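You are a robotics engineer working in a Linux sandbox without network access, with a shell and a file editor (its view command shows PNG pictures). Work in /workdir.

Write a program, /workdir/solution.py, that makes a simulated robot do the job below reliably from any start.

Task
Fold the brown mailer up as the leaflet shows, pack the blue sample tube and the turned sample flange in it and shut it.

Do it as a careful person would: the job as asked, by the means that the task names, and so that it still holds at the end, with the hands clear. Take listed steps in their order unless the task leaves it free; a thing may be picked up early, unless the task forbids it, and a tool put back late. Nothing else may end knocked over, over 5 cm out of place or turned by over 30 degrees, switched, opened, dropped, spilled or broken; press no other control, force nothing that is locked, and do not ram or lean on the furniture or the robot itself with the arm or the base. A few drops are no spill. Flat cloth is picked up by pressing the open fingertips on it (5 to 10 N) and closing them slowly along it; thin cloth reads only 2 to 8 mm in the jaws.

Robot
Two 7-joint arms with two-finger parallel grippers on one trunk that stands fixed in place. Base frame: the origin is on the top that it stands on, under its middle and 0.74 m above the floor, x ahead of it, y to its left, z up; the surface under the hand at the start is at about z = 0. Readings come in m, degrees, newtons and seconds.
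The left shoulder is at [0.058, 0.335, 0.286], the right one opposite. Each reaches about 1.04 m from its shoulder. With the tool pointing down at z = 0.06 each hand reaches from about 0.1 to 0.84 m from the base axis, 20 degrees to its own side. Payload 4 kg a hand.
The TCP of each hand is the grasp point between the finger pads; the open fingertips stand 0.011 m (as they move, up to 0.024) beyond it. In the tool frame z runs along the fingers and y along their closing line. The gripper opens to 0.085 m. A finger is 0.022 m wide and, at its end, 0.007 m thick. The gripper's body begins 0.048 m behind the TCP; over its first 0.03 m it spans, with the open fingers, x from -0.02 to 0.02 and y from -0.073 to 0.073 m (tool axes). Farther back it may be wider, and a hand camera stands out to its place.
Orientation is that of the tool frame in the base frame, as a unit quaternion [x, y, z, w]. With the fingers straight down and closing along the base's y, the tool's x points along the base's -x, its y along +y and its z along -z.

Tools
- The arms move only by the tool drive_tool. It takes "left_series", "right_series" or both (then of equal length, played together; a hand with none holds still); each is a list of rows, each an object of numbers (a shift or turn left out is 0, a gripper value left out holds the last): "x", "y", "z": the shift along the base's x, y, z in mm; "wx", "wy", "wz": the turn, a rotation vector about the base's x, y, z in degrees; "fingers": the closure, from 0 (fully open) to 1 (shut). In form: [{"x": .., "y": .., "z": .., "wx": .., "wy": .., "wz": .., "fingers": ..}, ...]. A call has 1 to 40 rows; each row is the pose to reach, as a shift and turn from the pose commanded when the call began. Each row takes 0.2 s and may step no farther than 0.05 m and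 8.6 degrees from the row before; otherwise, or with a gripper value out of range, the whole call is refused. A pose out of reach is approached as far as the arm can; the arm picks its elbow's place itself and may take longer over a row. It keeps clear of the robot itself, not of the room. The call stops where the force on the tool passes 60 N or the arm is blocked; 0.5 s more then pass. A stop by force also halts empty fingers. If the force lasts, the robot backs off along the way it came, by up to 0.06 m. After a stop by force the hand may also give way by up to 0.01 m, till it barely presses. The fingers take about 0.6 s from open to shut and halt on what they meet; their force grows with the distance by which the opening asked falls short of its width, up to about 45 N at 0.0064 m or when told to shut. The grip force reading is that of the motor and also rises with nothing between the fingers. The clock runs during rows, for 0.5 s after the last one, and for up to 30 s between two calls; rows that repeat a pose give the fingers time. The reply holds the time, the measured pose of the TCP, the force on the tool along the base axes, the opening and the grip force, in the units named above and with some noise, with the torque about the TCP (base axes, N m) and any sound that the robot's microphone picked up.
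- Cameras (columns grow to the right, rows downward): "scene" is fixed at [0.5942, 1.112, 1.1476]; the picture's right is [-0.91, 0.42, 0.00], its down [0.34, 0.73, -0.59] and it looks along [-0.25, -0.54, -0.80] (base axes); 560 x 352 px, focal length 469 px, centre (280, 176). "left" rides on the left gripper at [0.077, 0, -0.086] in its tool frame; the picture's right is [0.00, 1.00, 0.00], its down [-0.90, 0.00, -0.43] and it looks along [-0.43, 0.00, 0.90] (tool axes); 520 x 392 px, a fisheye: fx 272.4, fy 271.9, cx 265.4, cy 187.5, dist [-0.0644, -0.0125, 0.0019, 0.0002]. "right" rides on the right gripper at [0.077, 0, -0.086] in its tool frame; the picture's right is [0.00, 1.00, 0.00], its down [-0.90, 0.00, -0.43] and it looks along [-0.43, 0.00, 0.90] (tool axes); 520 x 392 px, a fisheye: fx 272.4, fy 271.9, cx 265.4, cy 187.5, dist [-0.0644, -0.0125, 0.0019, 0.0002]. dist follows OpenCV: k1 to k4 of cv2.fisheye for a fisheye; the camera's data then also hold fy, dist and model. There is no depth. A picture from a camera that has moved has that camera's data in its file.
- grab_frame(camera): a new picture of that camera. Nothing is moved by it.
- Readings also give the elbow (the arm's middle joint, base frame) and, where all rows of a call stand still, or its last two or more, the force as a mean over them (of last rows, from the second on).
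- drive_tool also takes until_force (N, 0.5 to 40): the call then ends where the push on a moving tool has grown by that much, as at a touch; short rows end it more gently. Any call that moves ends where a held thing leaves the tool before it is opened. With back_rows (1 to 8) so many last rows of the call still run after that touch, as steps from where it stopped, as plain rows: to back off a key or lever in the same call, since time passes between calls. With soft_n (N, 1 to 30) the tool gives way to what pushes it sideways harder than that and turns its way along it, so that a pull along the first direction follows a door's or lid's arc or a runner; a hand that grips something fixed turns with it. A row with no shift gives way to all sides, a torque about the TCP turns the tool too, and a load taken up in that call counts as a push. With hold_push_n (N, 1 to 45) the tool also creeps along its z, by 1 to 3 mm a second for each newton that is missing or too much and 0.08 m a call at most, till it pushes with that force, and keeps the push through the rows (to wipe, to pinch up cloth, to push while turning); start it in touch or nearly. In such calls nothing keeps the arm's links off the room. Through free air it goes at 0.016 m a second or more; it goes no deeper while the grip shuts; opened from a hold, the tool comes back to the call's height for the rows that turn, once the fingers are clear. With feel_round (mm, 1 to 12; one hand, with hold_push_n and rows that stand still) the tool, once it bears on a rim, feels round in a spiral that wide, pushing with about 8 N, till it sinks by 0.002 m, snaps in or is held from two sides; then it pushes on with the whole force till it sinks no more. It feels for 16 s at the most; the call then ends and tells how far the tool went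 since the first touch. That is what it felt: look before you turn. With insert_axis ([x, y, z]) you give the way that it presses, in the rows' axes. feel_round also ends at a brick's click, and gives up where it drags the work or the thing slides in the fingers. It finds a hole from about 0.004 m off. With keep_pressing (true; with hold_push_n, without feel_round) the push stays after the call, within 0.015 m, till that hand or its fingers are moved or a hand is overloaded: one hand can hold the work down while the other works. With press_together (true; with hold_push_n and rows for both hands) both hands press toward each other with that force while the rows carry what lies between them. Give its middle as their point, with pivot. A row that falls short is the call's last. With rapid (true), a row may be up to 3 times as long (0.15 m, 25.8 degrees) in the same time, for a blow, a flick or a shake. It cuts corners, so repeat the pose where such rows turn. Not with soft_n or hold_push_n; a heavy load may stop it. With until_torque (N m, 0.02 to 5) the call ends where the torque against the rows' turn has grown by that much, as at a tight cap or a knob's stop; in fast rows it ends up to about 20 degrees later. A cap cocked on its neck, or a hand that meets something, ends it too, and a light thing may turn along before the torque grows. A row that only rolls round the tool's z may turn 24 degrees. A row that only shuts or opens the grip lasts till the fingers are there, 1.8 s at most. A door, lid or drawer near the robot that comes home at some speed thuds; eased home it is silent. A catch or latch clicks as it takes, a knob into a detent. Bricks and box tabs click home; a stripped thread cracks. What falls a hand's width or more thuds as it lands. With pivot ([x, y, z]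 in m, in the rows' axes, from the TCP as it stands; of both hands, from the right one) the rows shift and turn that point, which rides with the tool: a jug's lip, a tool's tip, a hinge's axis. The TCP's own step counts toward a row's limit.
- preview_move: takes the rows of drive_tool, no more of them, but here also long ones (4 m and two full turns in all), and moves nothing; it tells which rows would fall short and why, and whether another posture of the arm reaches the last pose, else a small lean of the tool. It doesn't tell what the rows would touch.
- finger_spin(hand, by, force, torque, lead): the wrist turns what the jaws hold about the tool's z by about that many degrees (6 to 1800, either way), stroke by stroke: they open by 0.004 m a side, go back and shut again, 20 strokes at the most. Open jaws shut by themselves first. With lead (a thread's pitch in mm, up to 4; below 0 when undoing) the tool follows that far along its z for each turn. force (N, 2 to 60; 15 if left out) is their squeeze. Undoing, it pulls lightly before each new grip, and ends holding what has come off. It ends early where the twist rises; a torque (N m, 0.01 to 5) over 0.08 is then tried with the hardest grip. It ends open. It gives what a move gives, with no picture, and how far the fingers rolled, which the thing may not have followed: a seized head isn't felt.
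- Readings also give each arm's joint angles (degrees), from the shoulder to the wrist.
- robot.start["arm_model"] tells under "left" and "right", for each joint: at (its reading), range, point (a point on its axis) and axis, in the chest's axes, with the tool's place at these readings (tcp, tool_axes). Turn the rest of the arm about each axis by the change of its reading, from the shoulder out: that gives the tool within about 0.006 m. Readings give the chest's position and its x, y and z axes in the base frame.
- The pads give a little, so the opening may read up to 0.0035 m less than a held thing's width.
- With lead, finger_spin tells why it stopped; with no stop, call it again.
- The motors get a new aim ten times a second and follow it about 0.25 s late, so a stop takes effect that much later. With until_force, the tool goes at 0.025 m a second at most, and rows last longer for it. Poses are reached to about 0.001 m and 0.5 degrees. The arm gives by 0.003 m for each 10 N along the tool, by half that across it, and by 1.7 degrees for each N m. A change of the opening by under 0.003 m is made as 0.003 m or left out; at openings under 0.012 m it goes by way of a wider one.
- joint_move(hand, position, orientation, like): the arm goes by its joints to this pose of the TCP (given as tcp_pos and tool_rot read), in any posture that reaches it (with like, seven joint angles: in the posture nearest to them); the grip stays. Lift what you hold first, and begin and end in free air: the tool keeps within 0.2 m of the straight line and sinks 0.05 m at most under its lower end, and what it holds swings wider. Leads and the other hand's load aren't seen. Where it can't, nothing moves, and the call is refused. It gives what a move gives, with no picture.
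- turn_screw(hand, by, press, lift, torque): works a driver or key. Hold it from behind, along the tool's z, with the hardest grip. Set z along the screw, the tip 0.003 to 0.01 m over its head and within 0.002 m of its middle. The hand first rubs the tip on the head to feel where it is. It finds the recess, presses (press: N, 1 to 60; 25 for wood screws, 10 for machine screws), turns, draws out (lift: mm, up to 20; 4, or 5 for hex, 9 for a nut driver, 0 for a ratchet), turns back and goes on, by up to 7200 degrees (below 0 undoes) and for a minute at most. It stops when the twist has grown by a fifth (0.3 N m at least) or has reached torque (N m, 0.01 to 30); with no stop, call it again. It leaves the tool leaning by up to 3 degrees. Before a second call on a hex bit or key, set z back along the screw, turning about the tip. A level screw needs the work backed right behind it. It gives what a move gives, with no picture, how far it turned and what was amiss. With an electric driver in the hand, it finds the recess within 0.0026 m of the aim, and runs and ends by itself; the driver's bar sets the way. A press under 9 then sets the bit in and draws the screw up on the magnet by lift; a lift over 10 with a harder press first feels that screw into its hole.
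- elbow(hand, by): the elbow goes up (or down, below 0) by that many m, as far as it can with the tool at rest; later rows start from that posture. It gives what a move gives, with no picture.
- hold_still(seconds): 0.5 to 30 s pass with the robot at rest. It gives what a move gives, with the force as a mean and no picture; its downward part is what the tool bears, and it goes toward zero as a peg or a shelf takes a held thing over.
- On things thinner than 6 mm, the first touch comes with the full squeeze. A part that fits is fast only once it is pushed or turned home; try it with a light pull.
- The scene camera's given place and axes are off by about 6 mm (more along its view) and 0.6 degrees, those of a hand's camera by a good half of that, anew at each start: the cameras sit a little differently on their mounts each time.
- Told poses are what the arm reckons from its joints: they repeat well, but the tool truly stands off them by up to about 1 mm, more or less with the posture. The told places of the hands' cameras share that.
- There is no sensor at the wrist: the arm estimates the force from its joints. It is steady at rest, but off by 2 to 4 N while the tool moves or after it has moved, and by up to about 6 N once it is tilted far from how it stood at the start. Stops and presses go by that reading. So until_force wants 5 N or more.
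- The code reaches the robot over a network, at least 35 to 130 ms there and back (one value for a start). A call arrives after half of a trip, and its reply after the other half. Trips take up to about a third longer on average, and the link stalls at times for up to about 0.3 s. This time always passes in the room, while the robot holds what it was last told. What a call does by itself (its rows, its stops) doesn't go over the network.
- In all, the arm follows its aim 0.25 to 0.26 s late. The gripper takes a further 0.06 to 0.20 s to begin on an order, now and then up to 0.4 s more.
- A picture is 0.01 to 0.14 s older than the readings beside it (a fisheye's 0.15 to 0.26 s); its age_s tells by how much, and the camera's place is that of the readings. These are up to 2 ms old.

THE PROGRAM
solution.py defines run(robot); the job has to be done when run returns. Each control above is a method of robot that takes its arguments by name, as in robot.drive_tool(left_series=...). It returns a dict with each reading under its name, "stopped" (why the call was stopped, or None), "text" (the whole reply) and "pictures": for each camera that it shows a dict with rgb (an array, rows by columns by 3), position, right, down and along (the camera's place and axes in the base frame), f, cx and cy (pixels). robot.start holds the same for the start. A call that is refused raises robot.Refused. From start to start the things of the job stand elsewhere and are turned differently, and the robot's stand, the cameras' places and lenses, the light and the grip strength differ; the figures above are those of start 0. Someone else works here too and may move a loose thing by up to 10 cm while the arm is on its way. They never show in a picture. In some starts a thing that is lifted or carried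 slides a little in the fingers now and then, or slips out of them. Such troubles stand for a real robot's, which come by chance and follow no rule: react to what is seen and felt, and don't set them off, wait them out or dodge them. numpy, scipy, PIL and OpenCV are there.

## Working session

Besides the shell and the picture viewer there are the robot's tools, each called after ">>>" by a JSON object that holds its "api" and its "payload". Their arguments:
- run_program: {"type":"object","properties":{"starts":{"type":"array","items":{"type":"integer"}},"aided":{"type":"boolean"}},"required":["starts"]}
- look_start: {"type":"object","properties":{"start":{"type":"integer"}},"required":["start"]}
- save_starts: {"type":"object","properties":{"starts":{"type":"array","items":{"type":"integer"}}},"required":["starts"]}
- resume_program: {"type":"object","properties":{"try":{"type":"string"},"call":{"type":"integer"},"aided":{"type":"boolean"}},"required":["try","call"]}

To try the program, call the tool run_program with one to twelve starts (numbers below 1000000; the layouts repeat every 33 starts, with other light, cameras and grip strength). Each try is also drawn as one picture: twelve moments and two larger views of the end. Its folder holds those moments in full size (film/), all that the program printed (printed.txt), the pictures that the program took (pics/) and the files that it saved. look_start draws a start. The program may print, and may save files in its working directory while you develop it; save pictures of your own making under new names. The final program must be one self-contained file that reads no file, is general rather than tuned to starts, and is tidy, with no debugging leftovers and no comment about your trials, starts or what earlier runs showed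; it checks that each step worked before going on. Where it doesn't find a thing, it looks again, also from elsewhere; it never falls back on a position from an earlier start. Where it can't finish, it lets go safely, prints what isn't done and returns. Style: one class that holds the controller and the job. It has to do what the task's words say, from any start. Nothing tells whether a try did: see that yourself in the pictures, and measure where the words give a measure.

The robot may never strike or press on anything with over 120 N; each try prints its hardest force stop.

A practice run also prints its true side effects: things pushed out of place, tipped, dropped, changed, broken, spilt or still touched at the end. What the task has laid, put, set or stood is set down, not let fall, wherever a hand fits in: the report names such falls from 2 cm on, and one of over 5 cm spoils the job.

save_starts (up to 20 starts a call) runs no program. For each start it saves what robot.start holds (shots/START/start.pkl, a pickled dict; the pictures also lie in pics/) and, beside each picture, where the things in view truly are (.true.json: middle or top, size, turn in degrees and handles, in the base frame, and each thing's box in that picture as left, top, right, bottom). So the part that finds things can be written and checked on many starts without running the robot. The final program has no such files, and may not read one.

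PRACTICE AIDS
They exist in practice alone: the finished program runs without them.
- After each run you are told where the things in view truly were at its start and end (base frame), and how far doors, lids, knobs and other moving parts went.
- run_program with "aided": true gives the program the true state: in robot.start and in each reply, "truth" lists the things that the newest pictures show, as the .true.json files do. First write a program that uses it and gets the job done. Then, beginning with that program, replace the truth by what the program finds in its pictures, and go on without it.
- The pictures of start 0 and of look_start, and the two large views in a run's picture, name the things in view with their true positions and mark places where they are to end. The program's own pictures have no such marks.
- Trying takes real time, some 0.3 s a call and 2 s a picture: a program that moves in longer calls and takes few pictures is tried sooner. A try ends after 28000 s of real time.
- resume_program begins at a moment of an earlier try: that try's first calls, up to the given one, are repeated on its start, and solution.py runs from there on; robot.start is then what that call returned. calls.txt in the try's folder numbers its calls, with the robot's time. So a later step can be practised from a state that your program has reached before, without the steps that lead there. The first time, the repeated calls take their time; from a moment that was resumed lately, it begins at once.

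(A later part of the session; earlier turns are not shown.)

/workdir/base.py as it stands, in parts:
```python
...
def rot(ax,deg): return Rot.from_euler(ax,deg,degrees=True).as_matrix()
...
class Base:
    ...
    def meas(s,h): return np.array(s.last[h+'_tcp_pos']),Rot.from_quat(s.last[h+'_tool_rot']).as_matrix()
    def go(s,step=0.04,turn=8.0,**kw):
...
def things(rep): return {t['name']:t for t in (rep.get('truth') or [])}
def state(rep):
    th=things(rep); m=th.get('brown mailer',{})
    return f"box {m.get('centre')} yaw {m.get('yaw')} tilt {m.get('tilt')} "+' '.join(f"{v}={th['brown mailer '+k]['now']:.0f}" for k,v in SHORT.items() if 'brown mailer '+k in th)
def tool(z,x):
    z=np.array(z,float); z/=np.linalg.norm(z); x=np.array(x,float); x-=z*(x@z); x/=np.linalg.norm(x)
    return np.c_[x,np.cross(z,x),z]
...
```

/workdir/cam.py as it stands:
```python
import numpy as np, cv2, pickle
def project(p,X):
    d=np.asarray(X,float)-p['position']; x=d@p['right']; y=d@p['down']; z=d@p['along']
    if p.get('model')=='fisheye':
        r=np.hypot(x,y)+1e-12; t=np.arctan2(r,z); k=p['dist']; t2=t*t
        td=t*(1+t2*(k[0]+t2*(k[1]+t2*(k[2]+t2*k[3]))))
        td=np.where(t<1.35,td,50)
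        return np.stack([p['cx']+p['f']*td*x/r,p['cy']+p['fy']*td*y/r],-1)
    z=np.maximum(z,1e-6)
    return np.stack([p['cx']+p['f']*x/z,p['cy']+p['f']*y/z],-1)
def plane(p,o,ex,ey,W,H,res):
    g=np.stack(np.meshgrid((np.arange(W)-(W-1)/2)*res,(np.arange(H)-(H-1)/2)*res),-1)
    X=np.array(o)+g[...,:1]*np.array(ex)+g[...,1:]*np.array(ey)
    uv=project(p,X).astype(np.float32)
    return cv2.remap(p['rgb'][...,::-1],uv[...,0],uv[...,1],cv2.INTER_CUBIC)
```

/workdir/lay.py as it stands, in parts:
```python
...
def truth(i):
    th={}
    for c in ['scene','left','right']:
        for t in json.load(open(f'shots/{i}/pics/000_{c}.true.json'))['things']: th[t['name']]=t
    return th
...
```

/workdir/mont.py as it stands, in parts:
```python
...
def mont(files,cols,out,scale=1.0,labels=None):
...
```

>>> {"api": "resume_program", "payload": {"try": "006_start20", "call": 3, "aided": true}}

```text
start 20: the program ran to its end; ended at 82 s after 24 calls; force stops 0; side effects: mailer is still touched; picture: runs/007_start20/film.png
truly, at the start (base frame, m): brown mailer middle [0.242, -0.069, 0.002], turned -166.0 degrees; blue sample tube middle [0.227, 0.211, 0.01], turned -104.0 degrees; brown mailer inside top [0.243, -0.073, 0.003], turned -166.0 degrees; turned sample flange middle [0.01, -0.205, 0.009], turned 124.0 degrees; brown mailer left front ear middle [0.342, 0.048, 0.002], turned to -0.0 degrees (shut 90.0, open 0.0); leaflet middle [0.579, -0.062, 0.133], turned -87.0 degrees; brown mailer left inner wall middle [0.439, -0.019, 0.002], turned to 0.0 degrees (shut 90.0, open 0.0); brown mailer left wall top middle [0.406, -0.027, 0.002], turned to 0.0 degrees (shut 90.0, open 0.0); brown mailer left outer wall middle [0.372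, -0.036, 0.002], turned to -0.0 degrees (shut 90.0, open 0.0); brown mailer left lid wing middle [0.398, -0.215, 0.002], turned to 0.0 degrees (shut 90.0, open 0.0); brown mailer lid middle [0.286, -0.243, 0.002], turned to -0.0 degrees (shut 90.0, open 0.0); brown mailer tuck flap middle [0.307, -0.326, 0.002], turned to -0.0 degrees (shut 90.0, open 0.0); brown mailer front wall middle [0.219, 0.018, 0.002], turned to 0.0 degrees (shut 90.0, open 0.0); brown mailer left back ear middle [0.386, -0.125, 0.002], turned to 0.0 degrees (shut 90.0, open 0.0); brown mailer back wall middle [0.264, -0.157, 0.002], turned to -0.0 degrees (shut 90.0, open 0.0); brown mailer right lid wing middle [0.174, -0.272, 0.002], turned to 0.0 degrees (shut 90.0, open 0.0)
truly, at the end (base frame, m): brown mailer middle [0.243, -0.07, 0.002], turned -165.0 degrees; blue sample tube middle [0.227, 0.211, 0.01], turned -104.0 degrees; brown mailer inside top [0.244, -0.074, 0.003], turned -165.0 degrees; turned sample flange middle [0.01, -0.205, 0.009], turned 124.0 degrees; brown mailer front wall middle [0.219, 0.017, 0.002], turned to 0.0 degrees (shut 90.0, open 0.0); brown mailer left outer wall middle [0.373, -0.035, 0.002], turned to 0.1 degrees (shut 90.0, open 0.0); brown mailer back wall middle [0.266, -0.158, 0.002], turned to 0.0 degrees (shut 90.0, open 0.0); brown mailer left back ear middle [0.388, -0.124, 0.002], turned to 0.0 degrees (shut 90.0, open 0.0); brown mailer left wall top middle [0.407, -0.026, 0.002], turned to -0.0 degrees (shut 90.0, open 0.0); brown mailer left front ear middle [0.341, 0.049, 0.002], turned to 0.0 degrees (shut 90.0, open 0.0); brown mailer right front ear middle [0.098, -0.017, 0.002], turned to -0.0 degrees (shut 90.0, open 0.0); brown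 mailer left inner wall middle [0.44, -0.017, 0.002], turned to -0.0 degrees (shut 90.0, open 0.0); brown mailer lid middle [0.289, -0.244, 0.002], turned to -0.0 degrees (shut 90.0, open 0.0); brown mailer left lid wing middle [0.401, -0.214, 0.002], turned to 0.0 degrees (shut 90.0, open 0.0); brown mailer right outer wall middle [0.112, -0.105, 0.002], turned to 0.0 degrees (shut 90.0, open 0.0); brown mailer right back ear middle [0.144, -0.189, 0.002], turned to 0.0 degrees (shut 90.0, open 0.0)
truly, parts that move: brown mailer left front ear turns from 90 (shut) to 0 (open) degrees: -0 at the start, -0 to -0 on the way, 0 at the end; brown mailer left inner wall turns from 90 (shut) to 0 (open) degrees: 0 at the start, 0 to 0 on the way, -0 at the end; brown mailer left wall top turns from 90 (shut) to 0 (open) degrees: 0 at the start, 0 to 0 on the way, -0 at the end; brown mailer left outer wall turns from 90 (shut) to 0 (open) degrees: -0 at the start, -0 to 0.1 on the way, 0.1 at the end; brown mailer left lid wing turns from 90 (shut) to 0 (open) degrees: 0 at the start, 0 to 0 on the way, 0 at the end; brown mailer lid turns from 90 (shut) to 0 (open) degrees: -0 at the start, -0 to -0 on the way, -0 at the end; brown mailer tuck flap turns from 90 (shut) to 0 (open) degrees: -0 at the start, -0 to -0 on the way, -0 at the end; brown mailer front wall turns from 90 (shut) to 0 (open) degrees: 0 at the start, 0 to 7.2 on the way, 0 at the end
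touch box [0.242, -0.069, 0.002] yaw -166.0 tilt 0 F=0 B=0  [ 1.4058 -7.7945  5.1   ] 19.5 [-0.2 -4.5  0.5] 
5 box [0.242, -0.07, 0.002] yaw -166.0 tilt 0 F=3 B=0  [ 0.1689 -7.7866 -0.4   ] 19.4 [-0.  -4.1 -1.3] 
10 box [0.242, -0.07, 0.002] yaw -165.0 tilt 0 F=7 B=0  [ 0.4568 -8.2735 -2.6   ] 19.3 [ 0.1 -4.1 -1.3] 
20 box [0.242, -0.071, 0.002] yaw -165.0 tilt 0 F=0 B=0  [ 2.3495 -0.5    -1.2   ] 19.8 [ 0.   1.2 -0.5] 
30 box [0.242, -0.071, 0.002] yaw -165.0 tilt 0 F=0 B=0  [ 2.3246 -0.5969 -0.3   ] 19.8 [-0.1  0.9  0.2] 
40 box [0.242, -0.071, 0.002] yaw -165.0 tilt 0 F=0 B=0  [ 0.2827 -1.3115  0.4   ] 19.8 [-0.6  1.3  0.5] 
50 box [0.242, -0.071, 0.002] yaw -165.0 tilt 0 F=0 B=0  [ 1.5864 -2.2657 -1.4   ] 19.8 [-0.4  1.6 -0.4] 
rel box [0.242, -0.071, 0.002] yaw -165.0 tilt 0 F=0 B=0  [ 2.7395 -0.1872 -0.1   ] 19.6 [0.2 1.2 0. ] 
70 box [0.242, -0.071, 0.002] yaw -165.0 tilt 0 F=0 B=0  [ 1.9516 -2.0497  1.3   ] 19.7 [-0.5  1.4  0.4] 
rel box [0.242, -0.071, 0.002] yaw -165.0 tilt 0 F=0 B=0  [ 0.0969 -0.0249 -1.2   ] 19.7 [ 0.1  1.4 -0.1] 
90 box [0.242, -0.071, 0.002] yaw -165.0 tilt 0 F=0 B=0  [ 0.8246 -0.0052 -0.1   ] 19.7 [-0.4  1.2  0.3] 
rel box [0.242, -0.071, 0.002] yaw -165.0 tilt 0 F=0 B=0  [ 3.1466 -1.0144 -0.4   ] 19.7 [-0.3  0.7  0. ] 
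100 box [0.243, -0.071, 0.002] yaw -165.0 tilt 0 F=0 B=0  [ 1.1047 -1.7291  0.1   ] 19.7 [-0.6  1.1 -0. ] 
rel box [0.243, -0.071, 0.002] yaw -165.0 tilt 0 F=0 B=0  [ 1.4725 -1.1008  0.4   ] 19.6 [ 0.2  1.1 -0.1] 
110 box [0.243, -0.071, 0.002] yaw -165.0 tilt 0 F=0 B=0  [ 1.6558 -2.7997  0.    ] 19.7 [0.3 1.  0.1] 
rel box [0.243, -0.071, 0.002] yaw -165.0 tilt 0 F=0 B=0  [ 0.8442 -0.733   1.2   ] 19.7 [-0.6  1.   0.2] 
120 box [0.243, -0.07, 0.002] yaw -165.0 tilt 0 F=0 B=0  [ 2.2971 -1.106   1.8   ] 19.6 [-0.2  1.  -0. ] 
rel box [0.243, -0.07, 0.002] yaw -165.0 tilt 0 F=0 B=0  [ 1.4725 -1.1008  2.1   ] 19.6 [-0.   0.8  0. ] 
135 box [0.243, -0.07, 0.002] yaw -165.0 tilt 0 F=0 B=0  [ 2.6819 -1.6178 -0.6   ] 19.6 [-0.3  1.4  0.1] 
rel box [0.243, -0.07, 0.002] yaw -165.0 tilt 0 F=0 B=0  [ 1.0131 -0.8796  1.    ] 19.6 [-0.5  1.1  0.1] 
10s box [0.243, -0.07, 0.002] yaw -165.0 tilt 0 F=0 B=0  [ 1.038  -0.7827  1.    ] 19.5 [-0.5  1.4  0. ]
```

```bash
cd /workdir; cat > job.py <<'E'
def run(robot):
    b=Base(robot); b.verb=False
    c=np.array([0.242,-0.069,0]); B=rot('z',-165.6); W=lambda x,y,z:c+B@np.array([x,y,z])/1000
    def T(x,y,z,R,f=1): return (W(x,y,z)-R[:,2]*0.024,R,f)
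    def rep(s):
        p,R=b.meas('left'); th=things(b.last)
        print(s,state(b.last).split('F=')[0][4:],th.get('brown mailer front wall',{}).get('now'),(B.T@b.last['left_wrist_force']).round(1),b.last['right_wrist_force'][2],(B.T@(p+R[:,2]*0.024-c)*1000).round(1),b.last['stopped'] or '')
    RR=B@tool([0.3,-0.1,-1],[-1,0,0]); RL=B@tool([0,0,-1],[0,-1,0])
    b.go(left=[T(25,-140,-0.5,RL)],right=[T(-40,10,-9,RR)],step=0.004)
    b.go(left=[T(25,-123,-0.5,RL)],step=0.003); rep('touch')
    for a in (5,10,15,20,25,30,35):
        b.go(left=[T(25,-59-11+10-63*np.cos(np.radians(a)),63*np.sin(np.radians(a)),RL)],step=0.003); rep(a)
    b.go(left=[T(25,-140,36,RL)],step=0.01); rep('rel')
    if things(b.last)['brown mailer front wall']['now']<8: return
    RT=B@tool([0,0.2,-1],[0,-1,0])
    b.go(left=[T(25,-140,4,RT)],step=0.02)
    def push(a,r,R):
        a=np.radians(a); y=-59-r*np.cos(a)-1.5*np.sin(a); z=1.5+r*np.sin(a)-1.5*np.cos(a)
        return T(25,y-11,z,R)
    b.go(left=[T(25,-130,4,RT),T(25,-122,14,RT),T(25,-112,25,RT)],step=0.004); rep('s')
    b.go(left=[T(25,-91.5,35,RT)],step=0.004); rep('60')
    b.go(left=[T(25,-135,25,RT)],step=0.01); rep('rel')
    b.go(left=[T(25,-91.5,35,RT),T(25,-71.5,45,RL)],step=0.01); rep('90')
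    b.go(left=[T(25,-120,40,RL)],step=0.01); rep('rel')
    for a in (105,120,135,150):
        b.go(left=[push(80,48,RL)]+[push(k,48,RL) for k in range(90,a+1,15)],step=0.01); rep(a)
        b.go(left=[push(k,48,RL) for k in range(a,80,-15)]+[T(25,-110,45,RL)],step=0.02); rep('rel')
    b.last=robot.hold_still(seconds=5); rep('5s')
    b.last=robot.hold_still(seconds=15); rep('20s')
    robot.grab_frame(camera='left'); robot.grab_frame(camera='right')
E
cat kin.py base.py job.py > solution.py
```

```text
(no output)
```

>>> {"api": "resume_program", "payload": {"try": "006_start20", "call": 3, "aided": true}}

```text
start 20: the program ran to its end; ended at 87 s after 28 calls; force stops 0; side effects: mailer is still touched; picture: runs/008_start20/film.png
truly, at the start (base frame, m): brown mailer middle [0.242, -0.069, 0.002], turned -166.0 degrees; blue sample tube middle [0.227, 0.211, 0.01], turned -104.0 degrees; brown mailer inside top [0.243, -0.073, 0.003], turned -166.0 degrees; turned sample flange middle [0.01, -0.205, 0.009], turned 124.0 degrees; brown mailer left front ear middle [0.342, 0.048, 0.002], turned to -0.0 degrees (shut 90.0, open 0.0); leaflet middle [0.579, -0.062, 0.133], turned -87.0 degrees; brown mailer left inner wall middle [0.439, -0.019, 0.002], turned to 0.0 degrees (shut 90.0, open 0.0); brown mailer left wall top middle [0.406, -0.027, 0.002], turned to 0.0 degrees (shut 90.0, open 0.0); brown mailer left outer wall middle [0.372, -0.036, 0.002], turned to -0.0 degrees (shut 90.0, open 0.0); brown mailer left lid wing middle [0.398, -0.215, 0.002], turned to 0.0 degrees (shut 90.0, open 0.0); brown mailer lid middle [0.286, -0.243, 0.002], turned to -0.0 degrees (shut 90.0, open 0.0); brown mailer tuck flap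 middle [0.307, -0.326, 0.002], turned to -0.0 degrees (shut 90.0, open 0.0); brown mailer front wall middle [0.219, 0.018, 0.002], turned to 0.0 degrees (shut 90.0, open 0.0); brown mailer left back ear middle [0.386, -0.125, 0.002], turned to 0.0 degrees (shut 90.0, open 0.0); brown mailer back wall middle [0.264, -0.157, 0.002], turned to -0.0 degrees (shut 90.0, open 0.0); brown mailer right lid wing middle [0.174, -0.272, 0.002], turned to 0.0 degrees (shut 90.0, open 0.0)
truly, at the end (base frame, m): brown mailer middle [0.244, -0.072, 0.002], turned -163.0 degrees; blue sample tube middle [0.227, 0.211, 0.01], turned -104.0 degrees; brown mailer inside top [0.245, -0.076, 0.003], turned -163.0 degrees; turned sample flange middle [0.01, -0.205, 0.009], turned 124.0 degrees; brown mailer front wall middle [0.219, 0.011, 0.016], turned to 27.8 degrees (shut 90.0, open 0.0); brown mailer left outer wall middle [0.373, -0.034, 0.002], turned to 0.0 degrees (shut 90.0, open 0.0); brown mailer back wall middle [0.27, -0.159, 0.002], turned to 0.0 degrees (shut 90.0, open 0.0); brown mailer left back ear middle [0.39, -0.122, 0.002], turned to 0.0 degrees (shut 90.0, open 0.0); brown mailer right front ear middle [0.099, -0.026, 0.016], turned to -0.0 degrees (shut 90.0, open 0.0); brown mailer left front ear middle [0.34, 0.046, 0.016], turned to 0.0 degrees (shut 90.0, open 0.0); brown mailer left wall top middle [0.407, -0.024, 0.002], turned to -0.0 degrees (shut 90.0, open 0.0); brown mailer left inner wall middle [0.44, -0.014, 0.002], turned to -0.0 degrees (shut 90.0, open 0.0); brown mailer right outer wall middle [0.114, -0.11, 0.002], turned to 0.3 degrees (shut 90.0, open 0.0); brown mailer lid middle [0.295, -0.244, 0.002], turned to -0.0 degrees (shut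 90.0, open 0.0); brown mailer left lid wing middle [0.406, -0.212, 0.002], turned to 0.0 degrees (shut 90.0, open 0.0); brown mailer right back ear middle [0.148, -0.193, 0.002], turned to 0.0 degrees (shut 90.0, open 0.0)
truly, parts that move: brown mailer left front ear turns from 90 (shut) to 0 (open) degrees: -0 at the start, -0 to -0 on the way, 0 at the end; brown mailer left inner wall turns from 90 (shut) to 0 (open) degrees: 0 at the start, 0 to 0 on the way, -0 at the end; brown mailer left wall top turns from 90 (shut) to 0 (open) degrees: 0 at the start, 0 to 0 on the way, -0 at the end; brown mailer left outer wall turns from 90 (shut) to 0 (open) degrees: -0 at the start, -0 to 0.1 on the way, 0 at the end; brown mailer left lid wing turns from 90 (shut) to 0 (open) degrees: 0 at the start, 0 to 0 on the way, 0 at the end; brown mailer lid turns from 90 (shut) to 0 (open) degrees: -0 at the start, -0 to -0 on the way, -0 at the end; brown mailer tuck flap turns from 90 (shut) to 0 (open) degrees: -0 at the start, -0 to -0 on the way, -0 at the end; brown mailer front wall turns from 90 (shut) to 0 (open) degrees: 0 at the start, 0 to 61.4 on the way, 27.8 at the end
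touch [0.242, -0.07, 0.002] yaw -166.0 tilt 0  0.0 [ -2.3 -15.2   8.2] 35.2 [  24.7 -132.4    0.1] 
5 [0.243, -0.071, 0.002] yaw -165.0 tilt 0  2.8 [  0.9 -12.8  -1. ] 35.3 [  25.7 -130.3    3.2] 
10 [0.243, -0.071, 0.002] yaw -165.0 tilt 0  7.9 [  0.8 -12.2  -1.1] 35.3 [  25.9 -129.6    8.8] 
15 [0.243, -0.071, 0.002] yaw -165.0 tilt 0  12.5 [  1.6 -11.5  -1.6] 35.4 [  25.9 -128.8   13.9] 
20 [0.243, -0.071, 0.002] yaw -165.0 tilt 0  17.2 [  3.6 -11.6  -1.8] 35.4 [  25.9 -127.3   18.9] 
25 [0.243, -0.071, 0.002] yaw -165.0 tilt 0  22.3 [  1.9 -11.    0.6] 35.3 [  26.  -125.3   24.2] 
30 [0.243, -0.071, 0.002] yaw -164.0 tilt 0  27.7 [  2.2 -13.4   1.6] 35.3 [  25.7 -122.7   29.5] 
35 [0.243, -0.071, 0.002] yaw -164.0 tilt 0  33.7 [  1.5 -12.3   3. ] 35.2 [  26.1 -119.4   35.3] 
rel [0.243, -0.071, 0.002] yaw -164.0 tilt 0  10.9 [1.1 0.4 1.3] 35.6 [  25.1 -138.3   36.4] 
s [0.243, -0.072, 0.002] yaw -164.0 tilt 0  29.6 [ -0.3 -15.4   4.2] 35.2 [  26.1 -120.3   26.2] 
60 [0.244, -0.073, 0.002] yaw -164.0 tilt 0  61.4 [ 0.7 -6.7  0.6] 36.5 [ 25.1 -93.   37.2] 
rel [0.244, -0.073, 0.002] yaw -164.0 tilt 0  27.9 [ 1.5 -0.7  1.4] 36.2 [  24.9 -133.4   27.2] 
90 [0.244, -0.073, 0.002] yaw -164.0 tilt 0  27.9 [ 1.2 -1.5  0. ] 36.5 [ 24.8 -69.6  47. ] 
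rel [0.244, -0.073, 0.002] yaw -164.0 tilt 0  27.9 [ 2.1 -1.1  0.3] 36.3 [  24.2 -118.7   42.4] 
105 [0.244, -0.073, 0.002] yaw -164.0 tilt 0  27.9 [ 2.1 -2.   0.8] 36.3 [ 24.9 -57.4  51. ] 
rel [0.244, -0.073, 0.002] yaw -164.0 tilt 0  27.9 [-0.7 -1.2  2. ] 36.2 [  24.5 -108.7   48.1] 
120 [0.244, -0.073, 0.002] yaw -164.0 tilt 0  27.9 [ 0.7 -1.7  0.5] 36.1 [ 24.6 -45.7  45.8] 
rel [0.244, -0.073, 0.002] yaw -164.0 tilt 0  27.9 [ 0.5 -1.5  0.4] 35.9 [  25.3 -108.9   47.5] 
135 [0.244, -0.073, 0.002] yaw -164.0 tilt 0  27.9 [ 1.8 -0.1  0.9] 36.2 [ 25.  -35.5  38.9] 
rel [0.244, -0.073, 0.002] yaw -164.0 tilt 0  27.9 [ 1.1 -0.8  1.1] 36.0 [  24.9 -108.6   47.6] 
150 [0.244, -0.072, 0.002] yaw -164.0 tilt 0  27.9 [1.8 0.5 0.3] 36.0 [ 25.  -28.1  29. ] 
rel [0.244, -0.072, 0.002] yaw -164.0 tilt 0  27.9 [ 1.8  0.1 -1.5] 36.0 [  24.9 -108.7   47.5] 
5s [0.244, -0.072, 0.002] yaw -164.0 tilt 0  27.8 [ 1.9  0.4 -1.5] 36.0 [  25.  -108.5   47.3] 
20s [0.244, -0.072, 0.002] yaw -163.0 tilt 0  27.8 [ 1.9  0.5 -1.5] 35.9 [  25.  -108.5   47.3]
```

```bash
cd /workdir; head -5 $(ls -d runs/* | tail -1)/printed.txt
```

```text
touch [0.242, -0.07, 0.002] yaw -166.0 tilt 0  0.0 [ -2.3 -15.2   8.2] 35.2 [  24.7 -132.4    0.1] 
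5 [0.243, -0.071, 0.002] yaw -165.0 tilt 0  2.8 [  0.9 -12.8  -1. ] 35.3 [  25.7 -130.3    3.2] 
10 [0.243, -0.071, 0.002] yaw -165.0 tilt 0  7.9 [  0.8 -12.2  -1.1] 35.3 [  25.9 -129.6    8.8] 
15 [0.243, -0.071, 0.002] yaw -165.0 tilt 0  12.5 [  1.6 -11.5  -1.6] 35.4 [  25.9 -128.8   13.9] 
20 [0.243, -0.071, 0.002] yaw -165.0 tilt 0  17.2 [  3.6 -11.6  -1.8] 35.4 [  25.9 -127.3   18.9] 
```

```bash
cd /workdir; cat > job.py <<'E'
def run(robot):
    b=Base(robot); b.verb=False
    c=np.array([0.244,-0.073,0]); B=rot('z',-164); W=lambda x,y,z:c+B@np.array([x,y,z])/1000
    def T(x,y,z,R,f=1): return (W(x,y,z)-R[:,2]*0.024,R,f)
    def rep(s):
        p,R=b.meas('left'); th=things(b.last)
        print(s,state(b.last).split('F=')[0][4:],th.get('brown mailer front wall',{}).get('now'),(B.T@b.last['left_wrist_force']).round(1),b.last['right_wrist_force'][2],(B.T@(p+R[:,2]*0.024-c)*1000).round(1),b.last['stopped'] or '')
    RT=B@tool([0,0.2,-1],[0,-1,0])
    def push(a,r,R=RT):
        a=np.radians(a); y=-59-r*np.cos(a)-1.5*np.sin(a); z=1.5+r*np.sin(a)-1.5*np.cos(a)
        return T(25,y-11,z-2,R)
    b.go(left=[T(25,-135,18,RT)]+[push(k,52) for k in (30,45,60,75,90)],step=0.008); rep(90)
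    b.go(left=[push(k,52) for k in (75,60,45,30)],step=0.02); rep('rel')
    for a in (120,150,170):
        b.go(left=[push(k,50) for k in list(range(45,a,15))+[a]],step=0.02); rep(a)
        if a==120: b.last=robot.hold_still(seconds=1)
        b.go(left=[push(k,50) for k in range(a//15*15-15,44,-15)],step=0.02); rep('rel')
    b.last=robot.hold_still(seconds=5); rep('5s')
    b.last=robot.hold_still(seconds=15); rep('20s')
    robot.grab_frame(camera='left'); robot.grab_frame(camera='right')
E
cat kin.py base.py job.py > solution.py
```

```text
(no output)
```

>>> {"api": "resume_program", "payload": {"try": "008_start20", "call": 17, "aided": true}}

```text
start 20: the program ran to its end; ended at 85 s after 13 calls; force stops 0; side effects: mailer is still touched; picture: runs/009_start20/film.png
truly, at the start (base frame, m): brown mailer middle [0.242, -0.069, 0.002], turned -166.0 degrees; blue sample tube middle [0.227, 0.211, 0.01], turned -104.0 degrees; brown mailer inside top [0.243, -0.073, 0.003], turned -166.0 degrees; turned sample flange middle [0.01, -0.205, 0.009], turned 124.0 degrees; brown mailer left front ear middle [0.342, 0.048, 0.002], turned to -0.0 degrees (shut 90.0, open 0.0); leaflet middle [0.579, -0.062, 0.133], turned -87.0 degrees; brown mailer left inner wall middle [0.439, -0.019, 0.002], turned to 0.0 degrees (shut 90.0, open 0.0); brown mailer left wall top middle [0.406, -0.027, 0.002], turned to 0.0 degrees (shut 90.0, open 0.0); brown mailer left outer wall middle [0.372, -0.036, 0.002], turned to -0.0 degrees (shut 90.0, open 0.0); brown mailer left lid wing middle [0.398, -0.215, 0.002], turned to 0.0 degrees (shut 90.0, open 0.0); brown mailer lid middle [0.286, -0.243, 0.002], turned to -0.0 degrees (shut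 90.0, open 0.0); brown mailer tuck flap middle [0.307, -0.326, 0.002], turned to -0.0 degrees (shut 90.0, open 0.0); brown mailer front wall middle [0.219, 0.018, 0.002], turned to 0.0 degrees (shut 90.0, open 0.0); brown mailer left back ear middle [0.386, -0.125, 0.002], turned to 0.0 degrees (shut 90.0, open 0.0); brown mailer back wall middle [0.264, -0.157, 0.002], turned to -0.0 degrees (shut 90.0, open 0.0); brown mailer right lid wing middle [0.174, -0.272, 0.002], turned to 0.0 degrees (shut 90.0, open 0.0)
truly, at the end (base frame, m): brown mailer middle [0.244, -0.072, 0.002], turned -163.0 degrees; blue sample tube middle [0.227, 0.211, 0.01], turned -104.0 degrees; brown mailer inside top [0.245, -0.076, 0.003], turned -163.0 degrees; turned sample flange middle [0.01, -0.205, 0.009], turned 124.0 degrees; brown mailer front wall middle [0.225, -0.01, 0.032], turned to 78.7 degrees (shut 90.0, open 0.0); brown mailer left outer wall middle [0.373, -0.034, 0.002], turned to 0.0 degrees (shut 90.0, open 0.0); brown mailer back wall middle [0.27, -0.159, 0.002], turned to 0.0 degrees (shut 90.0, open 0.0); brown mailer right front ear middle [0.104, -0.034, 0.029], turned to -26.3 degrees (shut 90.0, open 0.0); brown mailer left back ear middle [0.39, -0.122, 0.002], turned to 0.0 degrees (shut 90.0, open 0.0); brown mailer left front ear middle [0.34, 0.036, 0.029], turned to -26.3 degrees (shut 90.0, open 0.0); brown mailer left wall top middle [0.407, -0.024, 0.002], turned to -0.0 degrees (shut 90.0, open 0.0); brown mailer left inner wall middle [0.44, -0.014, 0.002], turned to -0.0 degrees (shut 90.0, open 0.0); brown mailer right outer wall middle [0.115, -0.111, 0.002], turned to 0.0 degrees (shut 90.0, open 0.0); brown mailer lid middle [0.295,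 -0.244, 0.002], turned to -0.0 degrees (shut 90.0, open 0.0); brown mailer left lid wing middle [0.406, -0.212, 0.002], turned to 0.0 degrees (shut 90.0, open 0.0); brown mailer right wall top middle [0.081, -0.121, 0.002], turned to -0.0 degrees (shut 90.0, open 0.0)
truly, parts that move: brown mailer left front ear turns from 90 (shut) to 0 (open) degrees: -0 at the start, -56.4 to -0 on the way, -26.3 at the end; brown mailer left inner wall turns from 90 (shut) to 0 (open) degrees: 0 at the start, 0 to 0 on the way, -0 at the end; brown mailer left wall top turns from 90 (shut) to 0 (open) degrees: 0 at the start, 0 to 0 on the way, -0 at the end; brown mailer left outer wall turns from 90 (shut) to 0 (open) degrees: -0 at the start, -0 to 0.1 on the way, 0 at the end; brown mailer left lid wing turns from 90 (shut) to 0 (open) degrees: 0 at the start, 0 to 0 on the way, 0 at the end; brown mailer lid turns from 90 (shut) to 0 (open) degrees: -0 at the start, -0 to -0 on the way, -0 at the end; brown mailer tuck flap turns from 90 (shut) to 0 (open) degrees: -0 at the start, -0 to -0 on the way, -0 at the end; brown mailer front wall turns from 90 (shut) to 0 (open) degrees: 0 at the start, 0 to 155.2 on the way, 78.7 at the end
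90 [0.244, -0.073, 0.002] yaw -164.0 tilt 0  87.0 [ 1.3 -4.6 -0.4] 36.4 [ 25.3 -73.8  50.9] 
rel [0.244, -0.073, 0.002] yaw -164.0 tilt 0  41.5 [ 2.5 -0.4 -1.5] 36.4 [  25.  -115.9   24.3] 
120 [0.244, -0.073, 0.002] yaw -164.0 tilt 0  117.7 [ 0.4 -4.6  1.3] 36.4 [ 24.7 -47.8  43.9] 
rel [0.244, -0.073, 0.002] yaw -164.0 tilt 0  62.4 [ 1.7 -2.   0.2] 36.0 [  25.4 -106.2   33.7] 
150 [0.244, -0.073, 0.002] yaw -164.0 tilt 0  142.8 [  1.8 -10.   10.3] 36.1 [ 25.  -30.9  30.4] 
rel [0.244, -0.073, 0.002] yaw -164.0 tilt 0  71.4 [ 2.6 -1.5 -0.2] 36.0 [  25.1 -106.9   33.8] 
170 [0.244, -0.073, 0.002] yaw -164.0 tilt 0  155.2 [ -0.1 -17.4  26.4] 35.6 [ 24.8 -25.2  20.7] 
rel [0.244, -0.073, 0.002] yaw -163.0 tilt 0  78.7 [ 2.3 -0.3  0.9] 35.4 [  25.4 -106.5   33.7] 
5s [0.244, -0.073, 0.002] yaw -163.0 tilt 0  78.7 [ 2.2 -0.3  1.1] 35.4 [  25.3 -106.5   33.6] 
20s [0.244, -0.072, 0.002] yaw -163.0 tilt 0  78.7 [ 2.1 -0.2  1.1] 35.3 [  25.3 -106.5   33.6]
```

```bash
cd /workdir; python3 - <<'E'
s=open('job.py').read()
i=s.index("    b.go(left=[T(25,-135,18")
s=s[:i]+"""    b.go(left=[T(25,-135,18,RT)]+[push(k,52) for k in (30,45,60,75,90)],step=0.008); rep(90)
    for t in (0,1,2,4,8,16):
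        b.go(left=[push(k,50) for k in (75,90,105,120)],step=0.02); rep(120)
        if t: b.last=robot.hold_still(seconds=t); rep('held')
        b.go(left=[push(k,50) for k in (105,90,75,60,50)],step=0.02); rep(f'rel {t}')
    b.last=robot.hold_still(seconds=15); rep('15s')
"""
open('job.py','w').write(s)
E
cat kin.py base.py job.py > solution.py
```

```text
(no output)
```

>>> {"api": "resume_program", "payload": {"try": "008_start20", "call": 17, "aided": true}}

```text
start 20: the program ran to its end; ended at 116 s after 19 calls; force stops 0; side effects: mailer is still touched; picture: runs/010_start20/film.png
truly, at the start (base frame, m): brown mailer middle [0.242, -0.069, 0.002], turned -166.0 degrees; blue sample tube middle [0.227, 0.211, 0.01], turned -104.0 degrees; brown mailer inside top [0.243, -0.073, 0.003], turned -166.0 degrees; turned sample flange middle [0.01, -0.205, 0.009], turned 124.0 degrees; brown mailer left front ear middle [0.342, 0.048, 0.002], turned to -0.0 degrees (shut 90.0, open 0.0); leaflet middle [0.579, -0.062, 0.133], turned -87.0 degrees; brown mailer left inner wall middle [0.439, -0.019, 0.002], turned to 0.0 degrees (shut 90.0, open 0.0); brown mailer left wall top middle [0.406, -0.027, 0.002], turned to 0.0 degrees (shut 90.0, open 0.0); brown mailer left outer wall middle [0.372, -0.036, 0.002], turned to -0.0 degrees (shut 90.0, open 0.0); brown mailer left lid wing middle [0.398, -0.215, 0.002], turned to 0.0 degrees (shut 90.0, open 0.0); brown mailer lid middle [0.286, -0.243, 0.002], turned to -0.0 degrees (shut 90.0, open 0.0); brown mailer tuck flap middle [0.307, -0.326, 0.002], turned to -0.0 degrees (shut 90.0, open 0.0); brown mailer front wall middle [0.219, 0.018, 0.002], turned to 0.0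 degrees (shut 90.0, open 0.0); brown mailer left back ear middle [0.386, -0.125, 0.002], turned to 0.0 degrees (shut 90.0, open 0.0); brown mailer back wall middle [0.264, -0.157, 0.002], turned to -0.0 degrees (shut 90.0, open 0.0); brown mailer right lid wing middle [0.174, -0.272, 0.002], turned to 0.0 degrees (shut 90.0, open 0.0)
truly, at the end (base frame, m): brown mailer middle [0.244, -0.072, 0.002], turned -163.0 degrees; blue sample tube middle [0.227, 0.211, 0.01], turned -104.0 degrees; brown mailer inside top [0.245, -0.076, 0.003], turned -163.0 degrees; turned sample flange middle [0.01, -0.205, 0.009], turned 124.0 degrees; brown mailer front wall middle [0.224, -0.005, 0.031], turned to 70.3 degrees (shut 90.0, open 0.0); brown mailer left outer wall middle [0.373, -0.033, 0.002], turned to 0.1 degrees (shut 90.0, open 0.0); brown mailer back wall middle [0.27, -0.159, 0.002], turned to 0.0 degrees (shut 90.0, open 0.0); brown mailer right front ear middle [0.103, -0.042, 0.03], turned to 0.0 degrees (shut 90.0, open 0.0); brown mailer left front ear middle [0.345, 0.03, 0.03], turned to 0.0 degrees (shut 90.0, open 0.0); brown mailer left back ear middle [0.39, -0.121, 0.002], turned to 0.0 degrees (shut 90.0, open 0.0); brown mailer left wall top middle [0.407, -0.023, 0.002], turned to -0.0 degrees (shut 90.0, open 0.0); brown mailer left inner wall middle [0.44, -0.013, 0.002], turned to -0.0 degrees (shut 90.0, open 0.0); brown mailer right outer wall middle [0.115, -0.111, 0.002], turned to 0.2 degrees (shut 90.0, open 0.0); brown mailer lid middle [0.295, -0.244, 0.002], turned to -0.0 degrees (shut 90.0, open 0.0); brown mailer left lid wing middle [0.406, -0.211, 0.002], turned to 0.0 degrees (shut 90.0, open 0.0); brown mailer right wall top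 middle [0.081, -0.121, 0.002], turned to -0.0 degrees (shut 90.0, open 0.0)
truly, parts that move: brown mailer left front ear turns from 90 (shut) to 0 (open) degrees: -0 at the start, -0 to -0 on the way, 0 at the end; brown mailer left inner wall turns from 90 (shut) to 0 (open) degrees: 0 at the start, 0 to 0 on the way, -0 at the end; brown mailer left wall top turns from 90 (shut) to 0 (open) degrees: 0 at the start, 0 to 0 on the way, -0 at the end; brown mailer left outer wall turns from 90 (shut) to 0 (open) degrees: -0 at the start, -0 to 0.1 on the way, 0.1 at the end; brown mailer left lid wing turns from 90 (shut) to 0 (open) degrees: 0 at the start, 0 to 0 on the way, 0 at the end; brown mailer lid turns from 90 (shut) to 0 (open) degrees: -0 at the start, -0 to -0 on the way, -0 at the end; brown mailer tuck flap turns from 90 (shut) to 0 (open) degrees: -0 at the start, -0 to -0 on the way, -0 at the end; brown mailer front wall turns from 90 (shut) to 0 (open) degrees: 0 at the start, 0 to 119.5 on the way, 70.3 at the end
90 [0.244, -0.073, 0.002] yaw -164.0 tilt 0  87.0 [ 1.3 -4.6 -0.4] 36.4 [ 25.3 -73.8  50.9] 
120 [0.244, -0.073, 0.002] yaw -164.0 tilt 0  118.3 [ 3.3 -3.   0.8] 36.3 [ 25.  -47.4  43.9] 
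rel 0 [0.244, -0.073, 0.002] yaw -164.0 tilt 0  58.2 [ 0.3 -0.2 -0.1] 36.3 [  25.1 -104.    36.8] 
120 [0.244, -0.073, 0.002] yaw -164.0 tilt 0  118.8 [ 1.5 -4.4  2.8] 36.3 [ 25.  -47.1  43.5] 
held [0.244, -0.073, 0.002] yaw -164.0 tilt 0  118.8 [ 1.6 -4.3  2.5] 36.3 [ 25.1 -47.1  43.5] 
rel 1 [0.244, -0.073, 0.002] yaw -164.0 tilt 0  64.4 [ 2.3 -1.7  1.1] 36.1 [  24.9 -103.6   37.3] 
120 [0.244, -0.073, 0.002] yaw -164.0 tilt 0  118.6 [ 2.2 -4.1  1.9] 36.1 [ 25.  -47.7  43.5] 
held [0.244, -0.073, 0.002] yaw -164.0 tilt 0  118.6 [ 1.7 -4.3  1.4] 36.0 [ 25.  -47.6  43.5] 
rel 2 [0.244, -0.073, 0.002] yaw -164.0 tilt 0  67.9 [ 0.5 -1.1  0.2] 36.1 [  25.4 -103.4   37.2] 
120 [0.244, -0.073, 0.002] yaw -164.0 tilt 0  119.0 [ 1.3 -3.8  3.8] 36.1 [ 25.  -47.   43.4] 
held [0.244, -0.073, 0.002] yaw -163.0 tilt 0  119.1 [ 1.5 -3.6  3.7] 36.0 [ 25.  -47.   43.4] 
rel 4 [0.244, -0.073, 0.002] yaw -163.0 tilt 0  69.8 [ 2.3 -1.3  1.5] 36.0 [  25.4 -104.1   36.9] 
120 [0.244, -0.073, 0.002] yaw -163.0 tilt 0  119.5 [ 1.9 -3.3  3.3] 35.9 [ 24.9 -46.8  43.3] 
held [0.244, -0.072, 0.002] yaw -163.0 tilt 0  119.4 [ 2.3 -3.7  2.9] 36.0 [ 24.9 -46.9  43.5] 
rel 8 [0.244, -0.072, 0.002] yaw -163.0 tilt 0  70.3 [ 2.1 -1.5  0.2] 36.1 [  25.2 -103.6   37. ] 
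120 [0.244, -0.072, 0.002] yaw -163.0 tilt 0  119.1 [ 0.4 -4.6  0.4] 36.0 [ 24.9 -46.9  43.4] 
held [0.244, -0.072, 0.002] yaw -163.0 tilt 0  119.3 [ 0.4 -4.7  0.2] 36.0 [ 24.8 -46.8  43.3] 
rel 16 [0.244, -0.072, 0.002] yaw -163.0 tilt 0  70.3 [ 2.5 -0.8  0.9] 36.0 [  25.2 -103.4   37.4] 
15s [0.244, -0.072, 0.002] yaw -163.0 tilt 0  70.3 [ 2.3 -0.8  0.9] 35.9 [  25.1 -103.4   37.3]
```

```bash
cd /workdir
python3 - <<'E'
from cam import *; from mont import mont; from lay import truth
ims=[]
for i in (7,16,2,26,14,28):
    p=pickle.load(open(f'shots/{i}/start.pkl','rb'))['pictures']['scene']; k=1.7
    im=cv2.resize(p['rgb'][...,::-1],None,fx=k,fy=k,interpolation=cv2.INTER_CUBIC)
    def L(X,c): cv2.polylines(im,[(project(p,np.array(X))*k).astype(np.int32)],False,c,1)
    a=np.linspace(0,6.3,30)
    def C(x,y,z,r,c): L(np.c_[x+r*np.cos(a),y+r*np.sin(a),z+0*a],c)
    C(0,0,0,0.055,(0,0,255)); C(0,0,0.05,0.055,(0,0,255)); C(0,0,0.15,0.03,(0,255,255));C(0,0,0.3,0.03,(0,255,255)); C(0,0,0.5,0.03,(0,255,255))
    for y in (.33,-.33): C(0.06,y,0,0.05,(0,255,0)); C(0.06,y,0.157,0.05,(0,255,0))
    t=truth(i)['leaflet']; y=np.radians(t['yaw']); R=np.array([[np.cos(y),-np.sin(y),0],[np.sin(y),np.cos(y),0],[0,0,1]]); c=np.array(t['centre'])*[1,1,0]
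    L(np.array([[-.21,-.0965,0],[.21,-.0965,0],[.21,.0965,0],[-.21,.0965,0],[-.21,-.0965,0],[-.21,.038,.265],[.21,.038,.265],[.21,-.0965,0]])@R.T+c,(255,0,255))
    L([[-0.08,-1,0],[-0.08,0,0],[-0.08,1,0]],(255,255,0)); L([[0.7,-1,0],[0.7,0,0],[0.7,1,0]],(255,255,0))
    ims.append(im)
mont(ims,2,'v/a.png')
E
```

```text
(no output)
```

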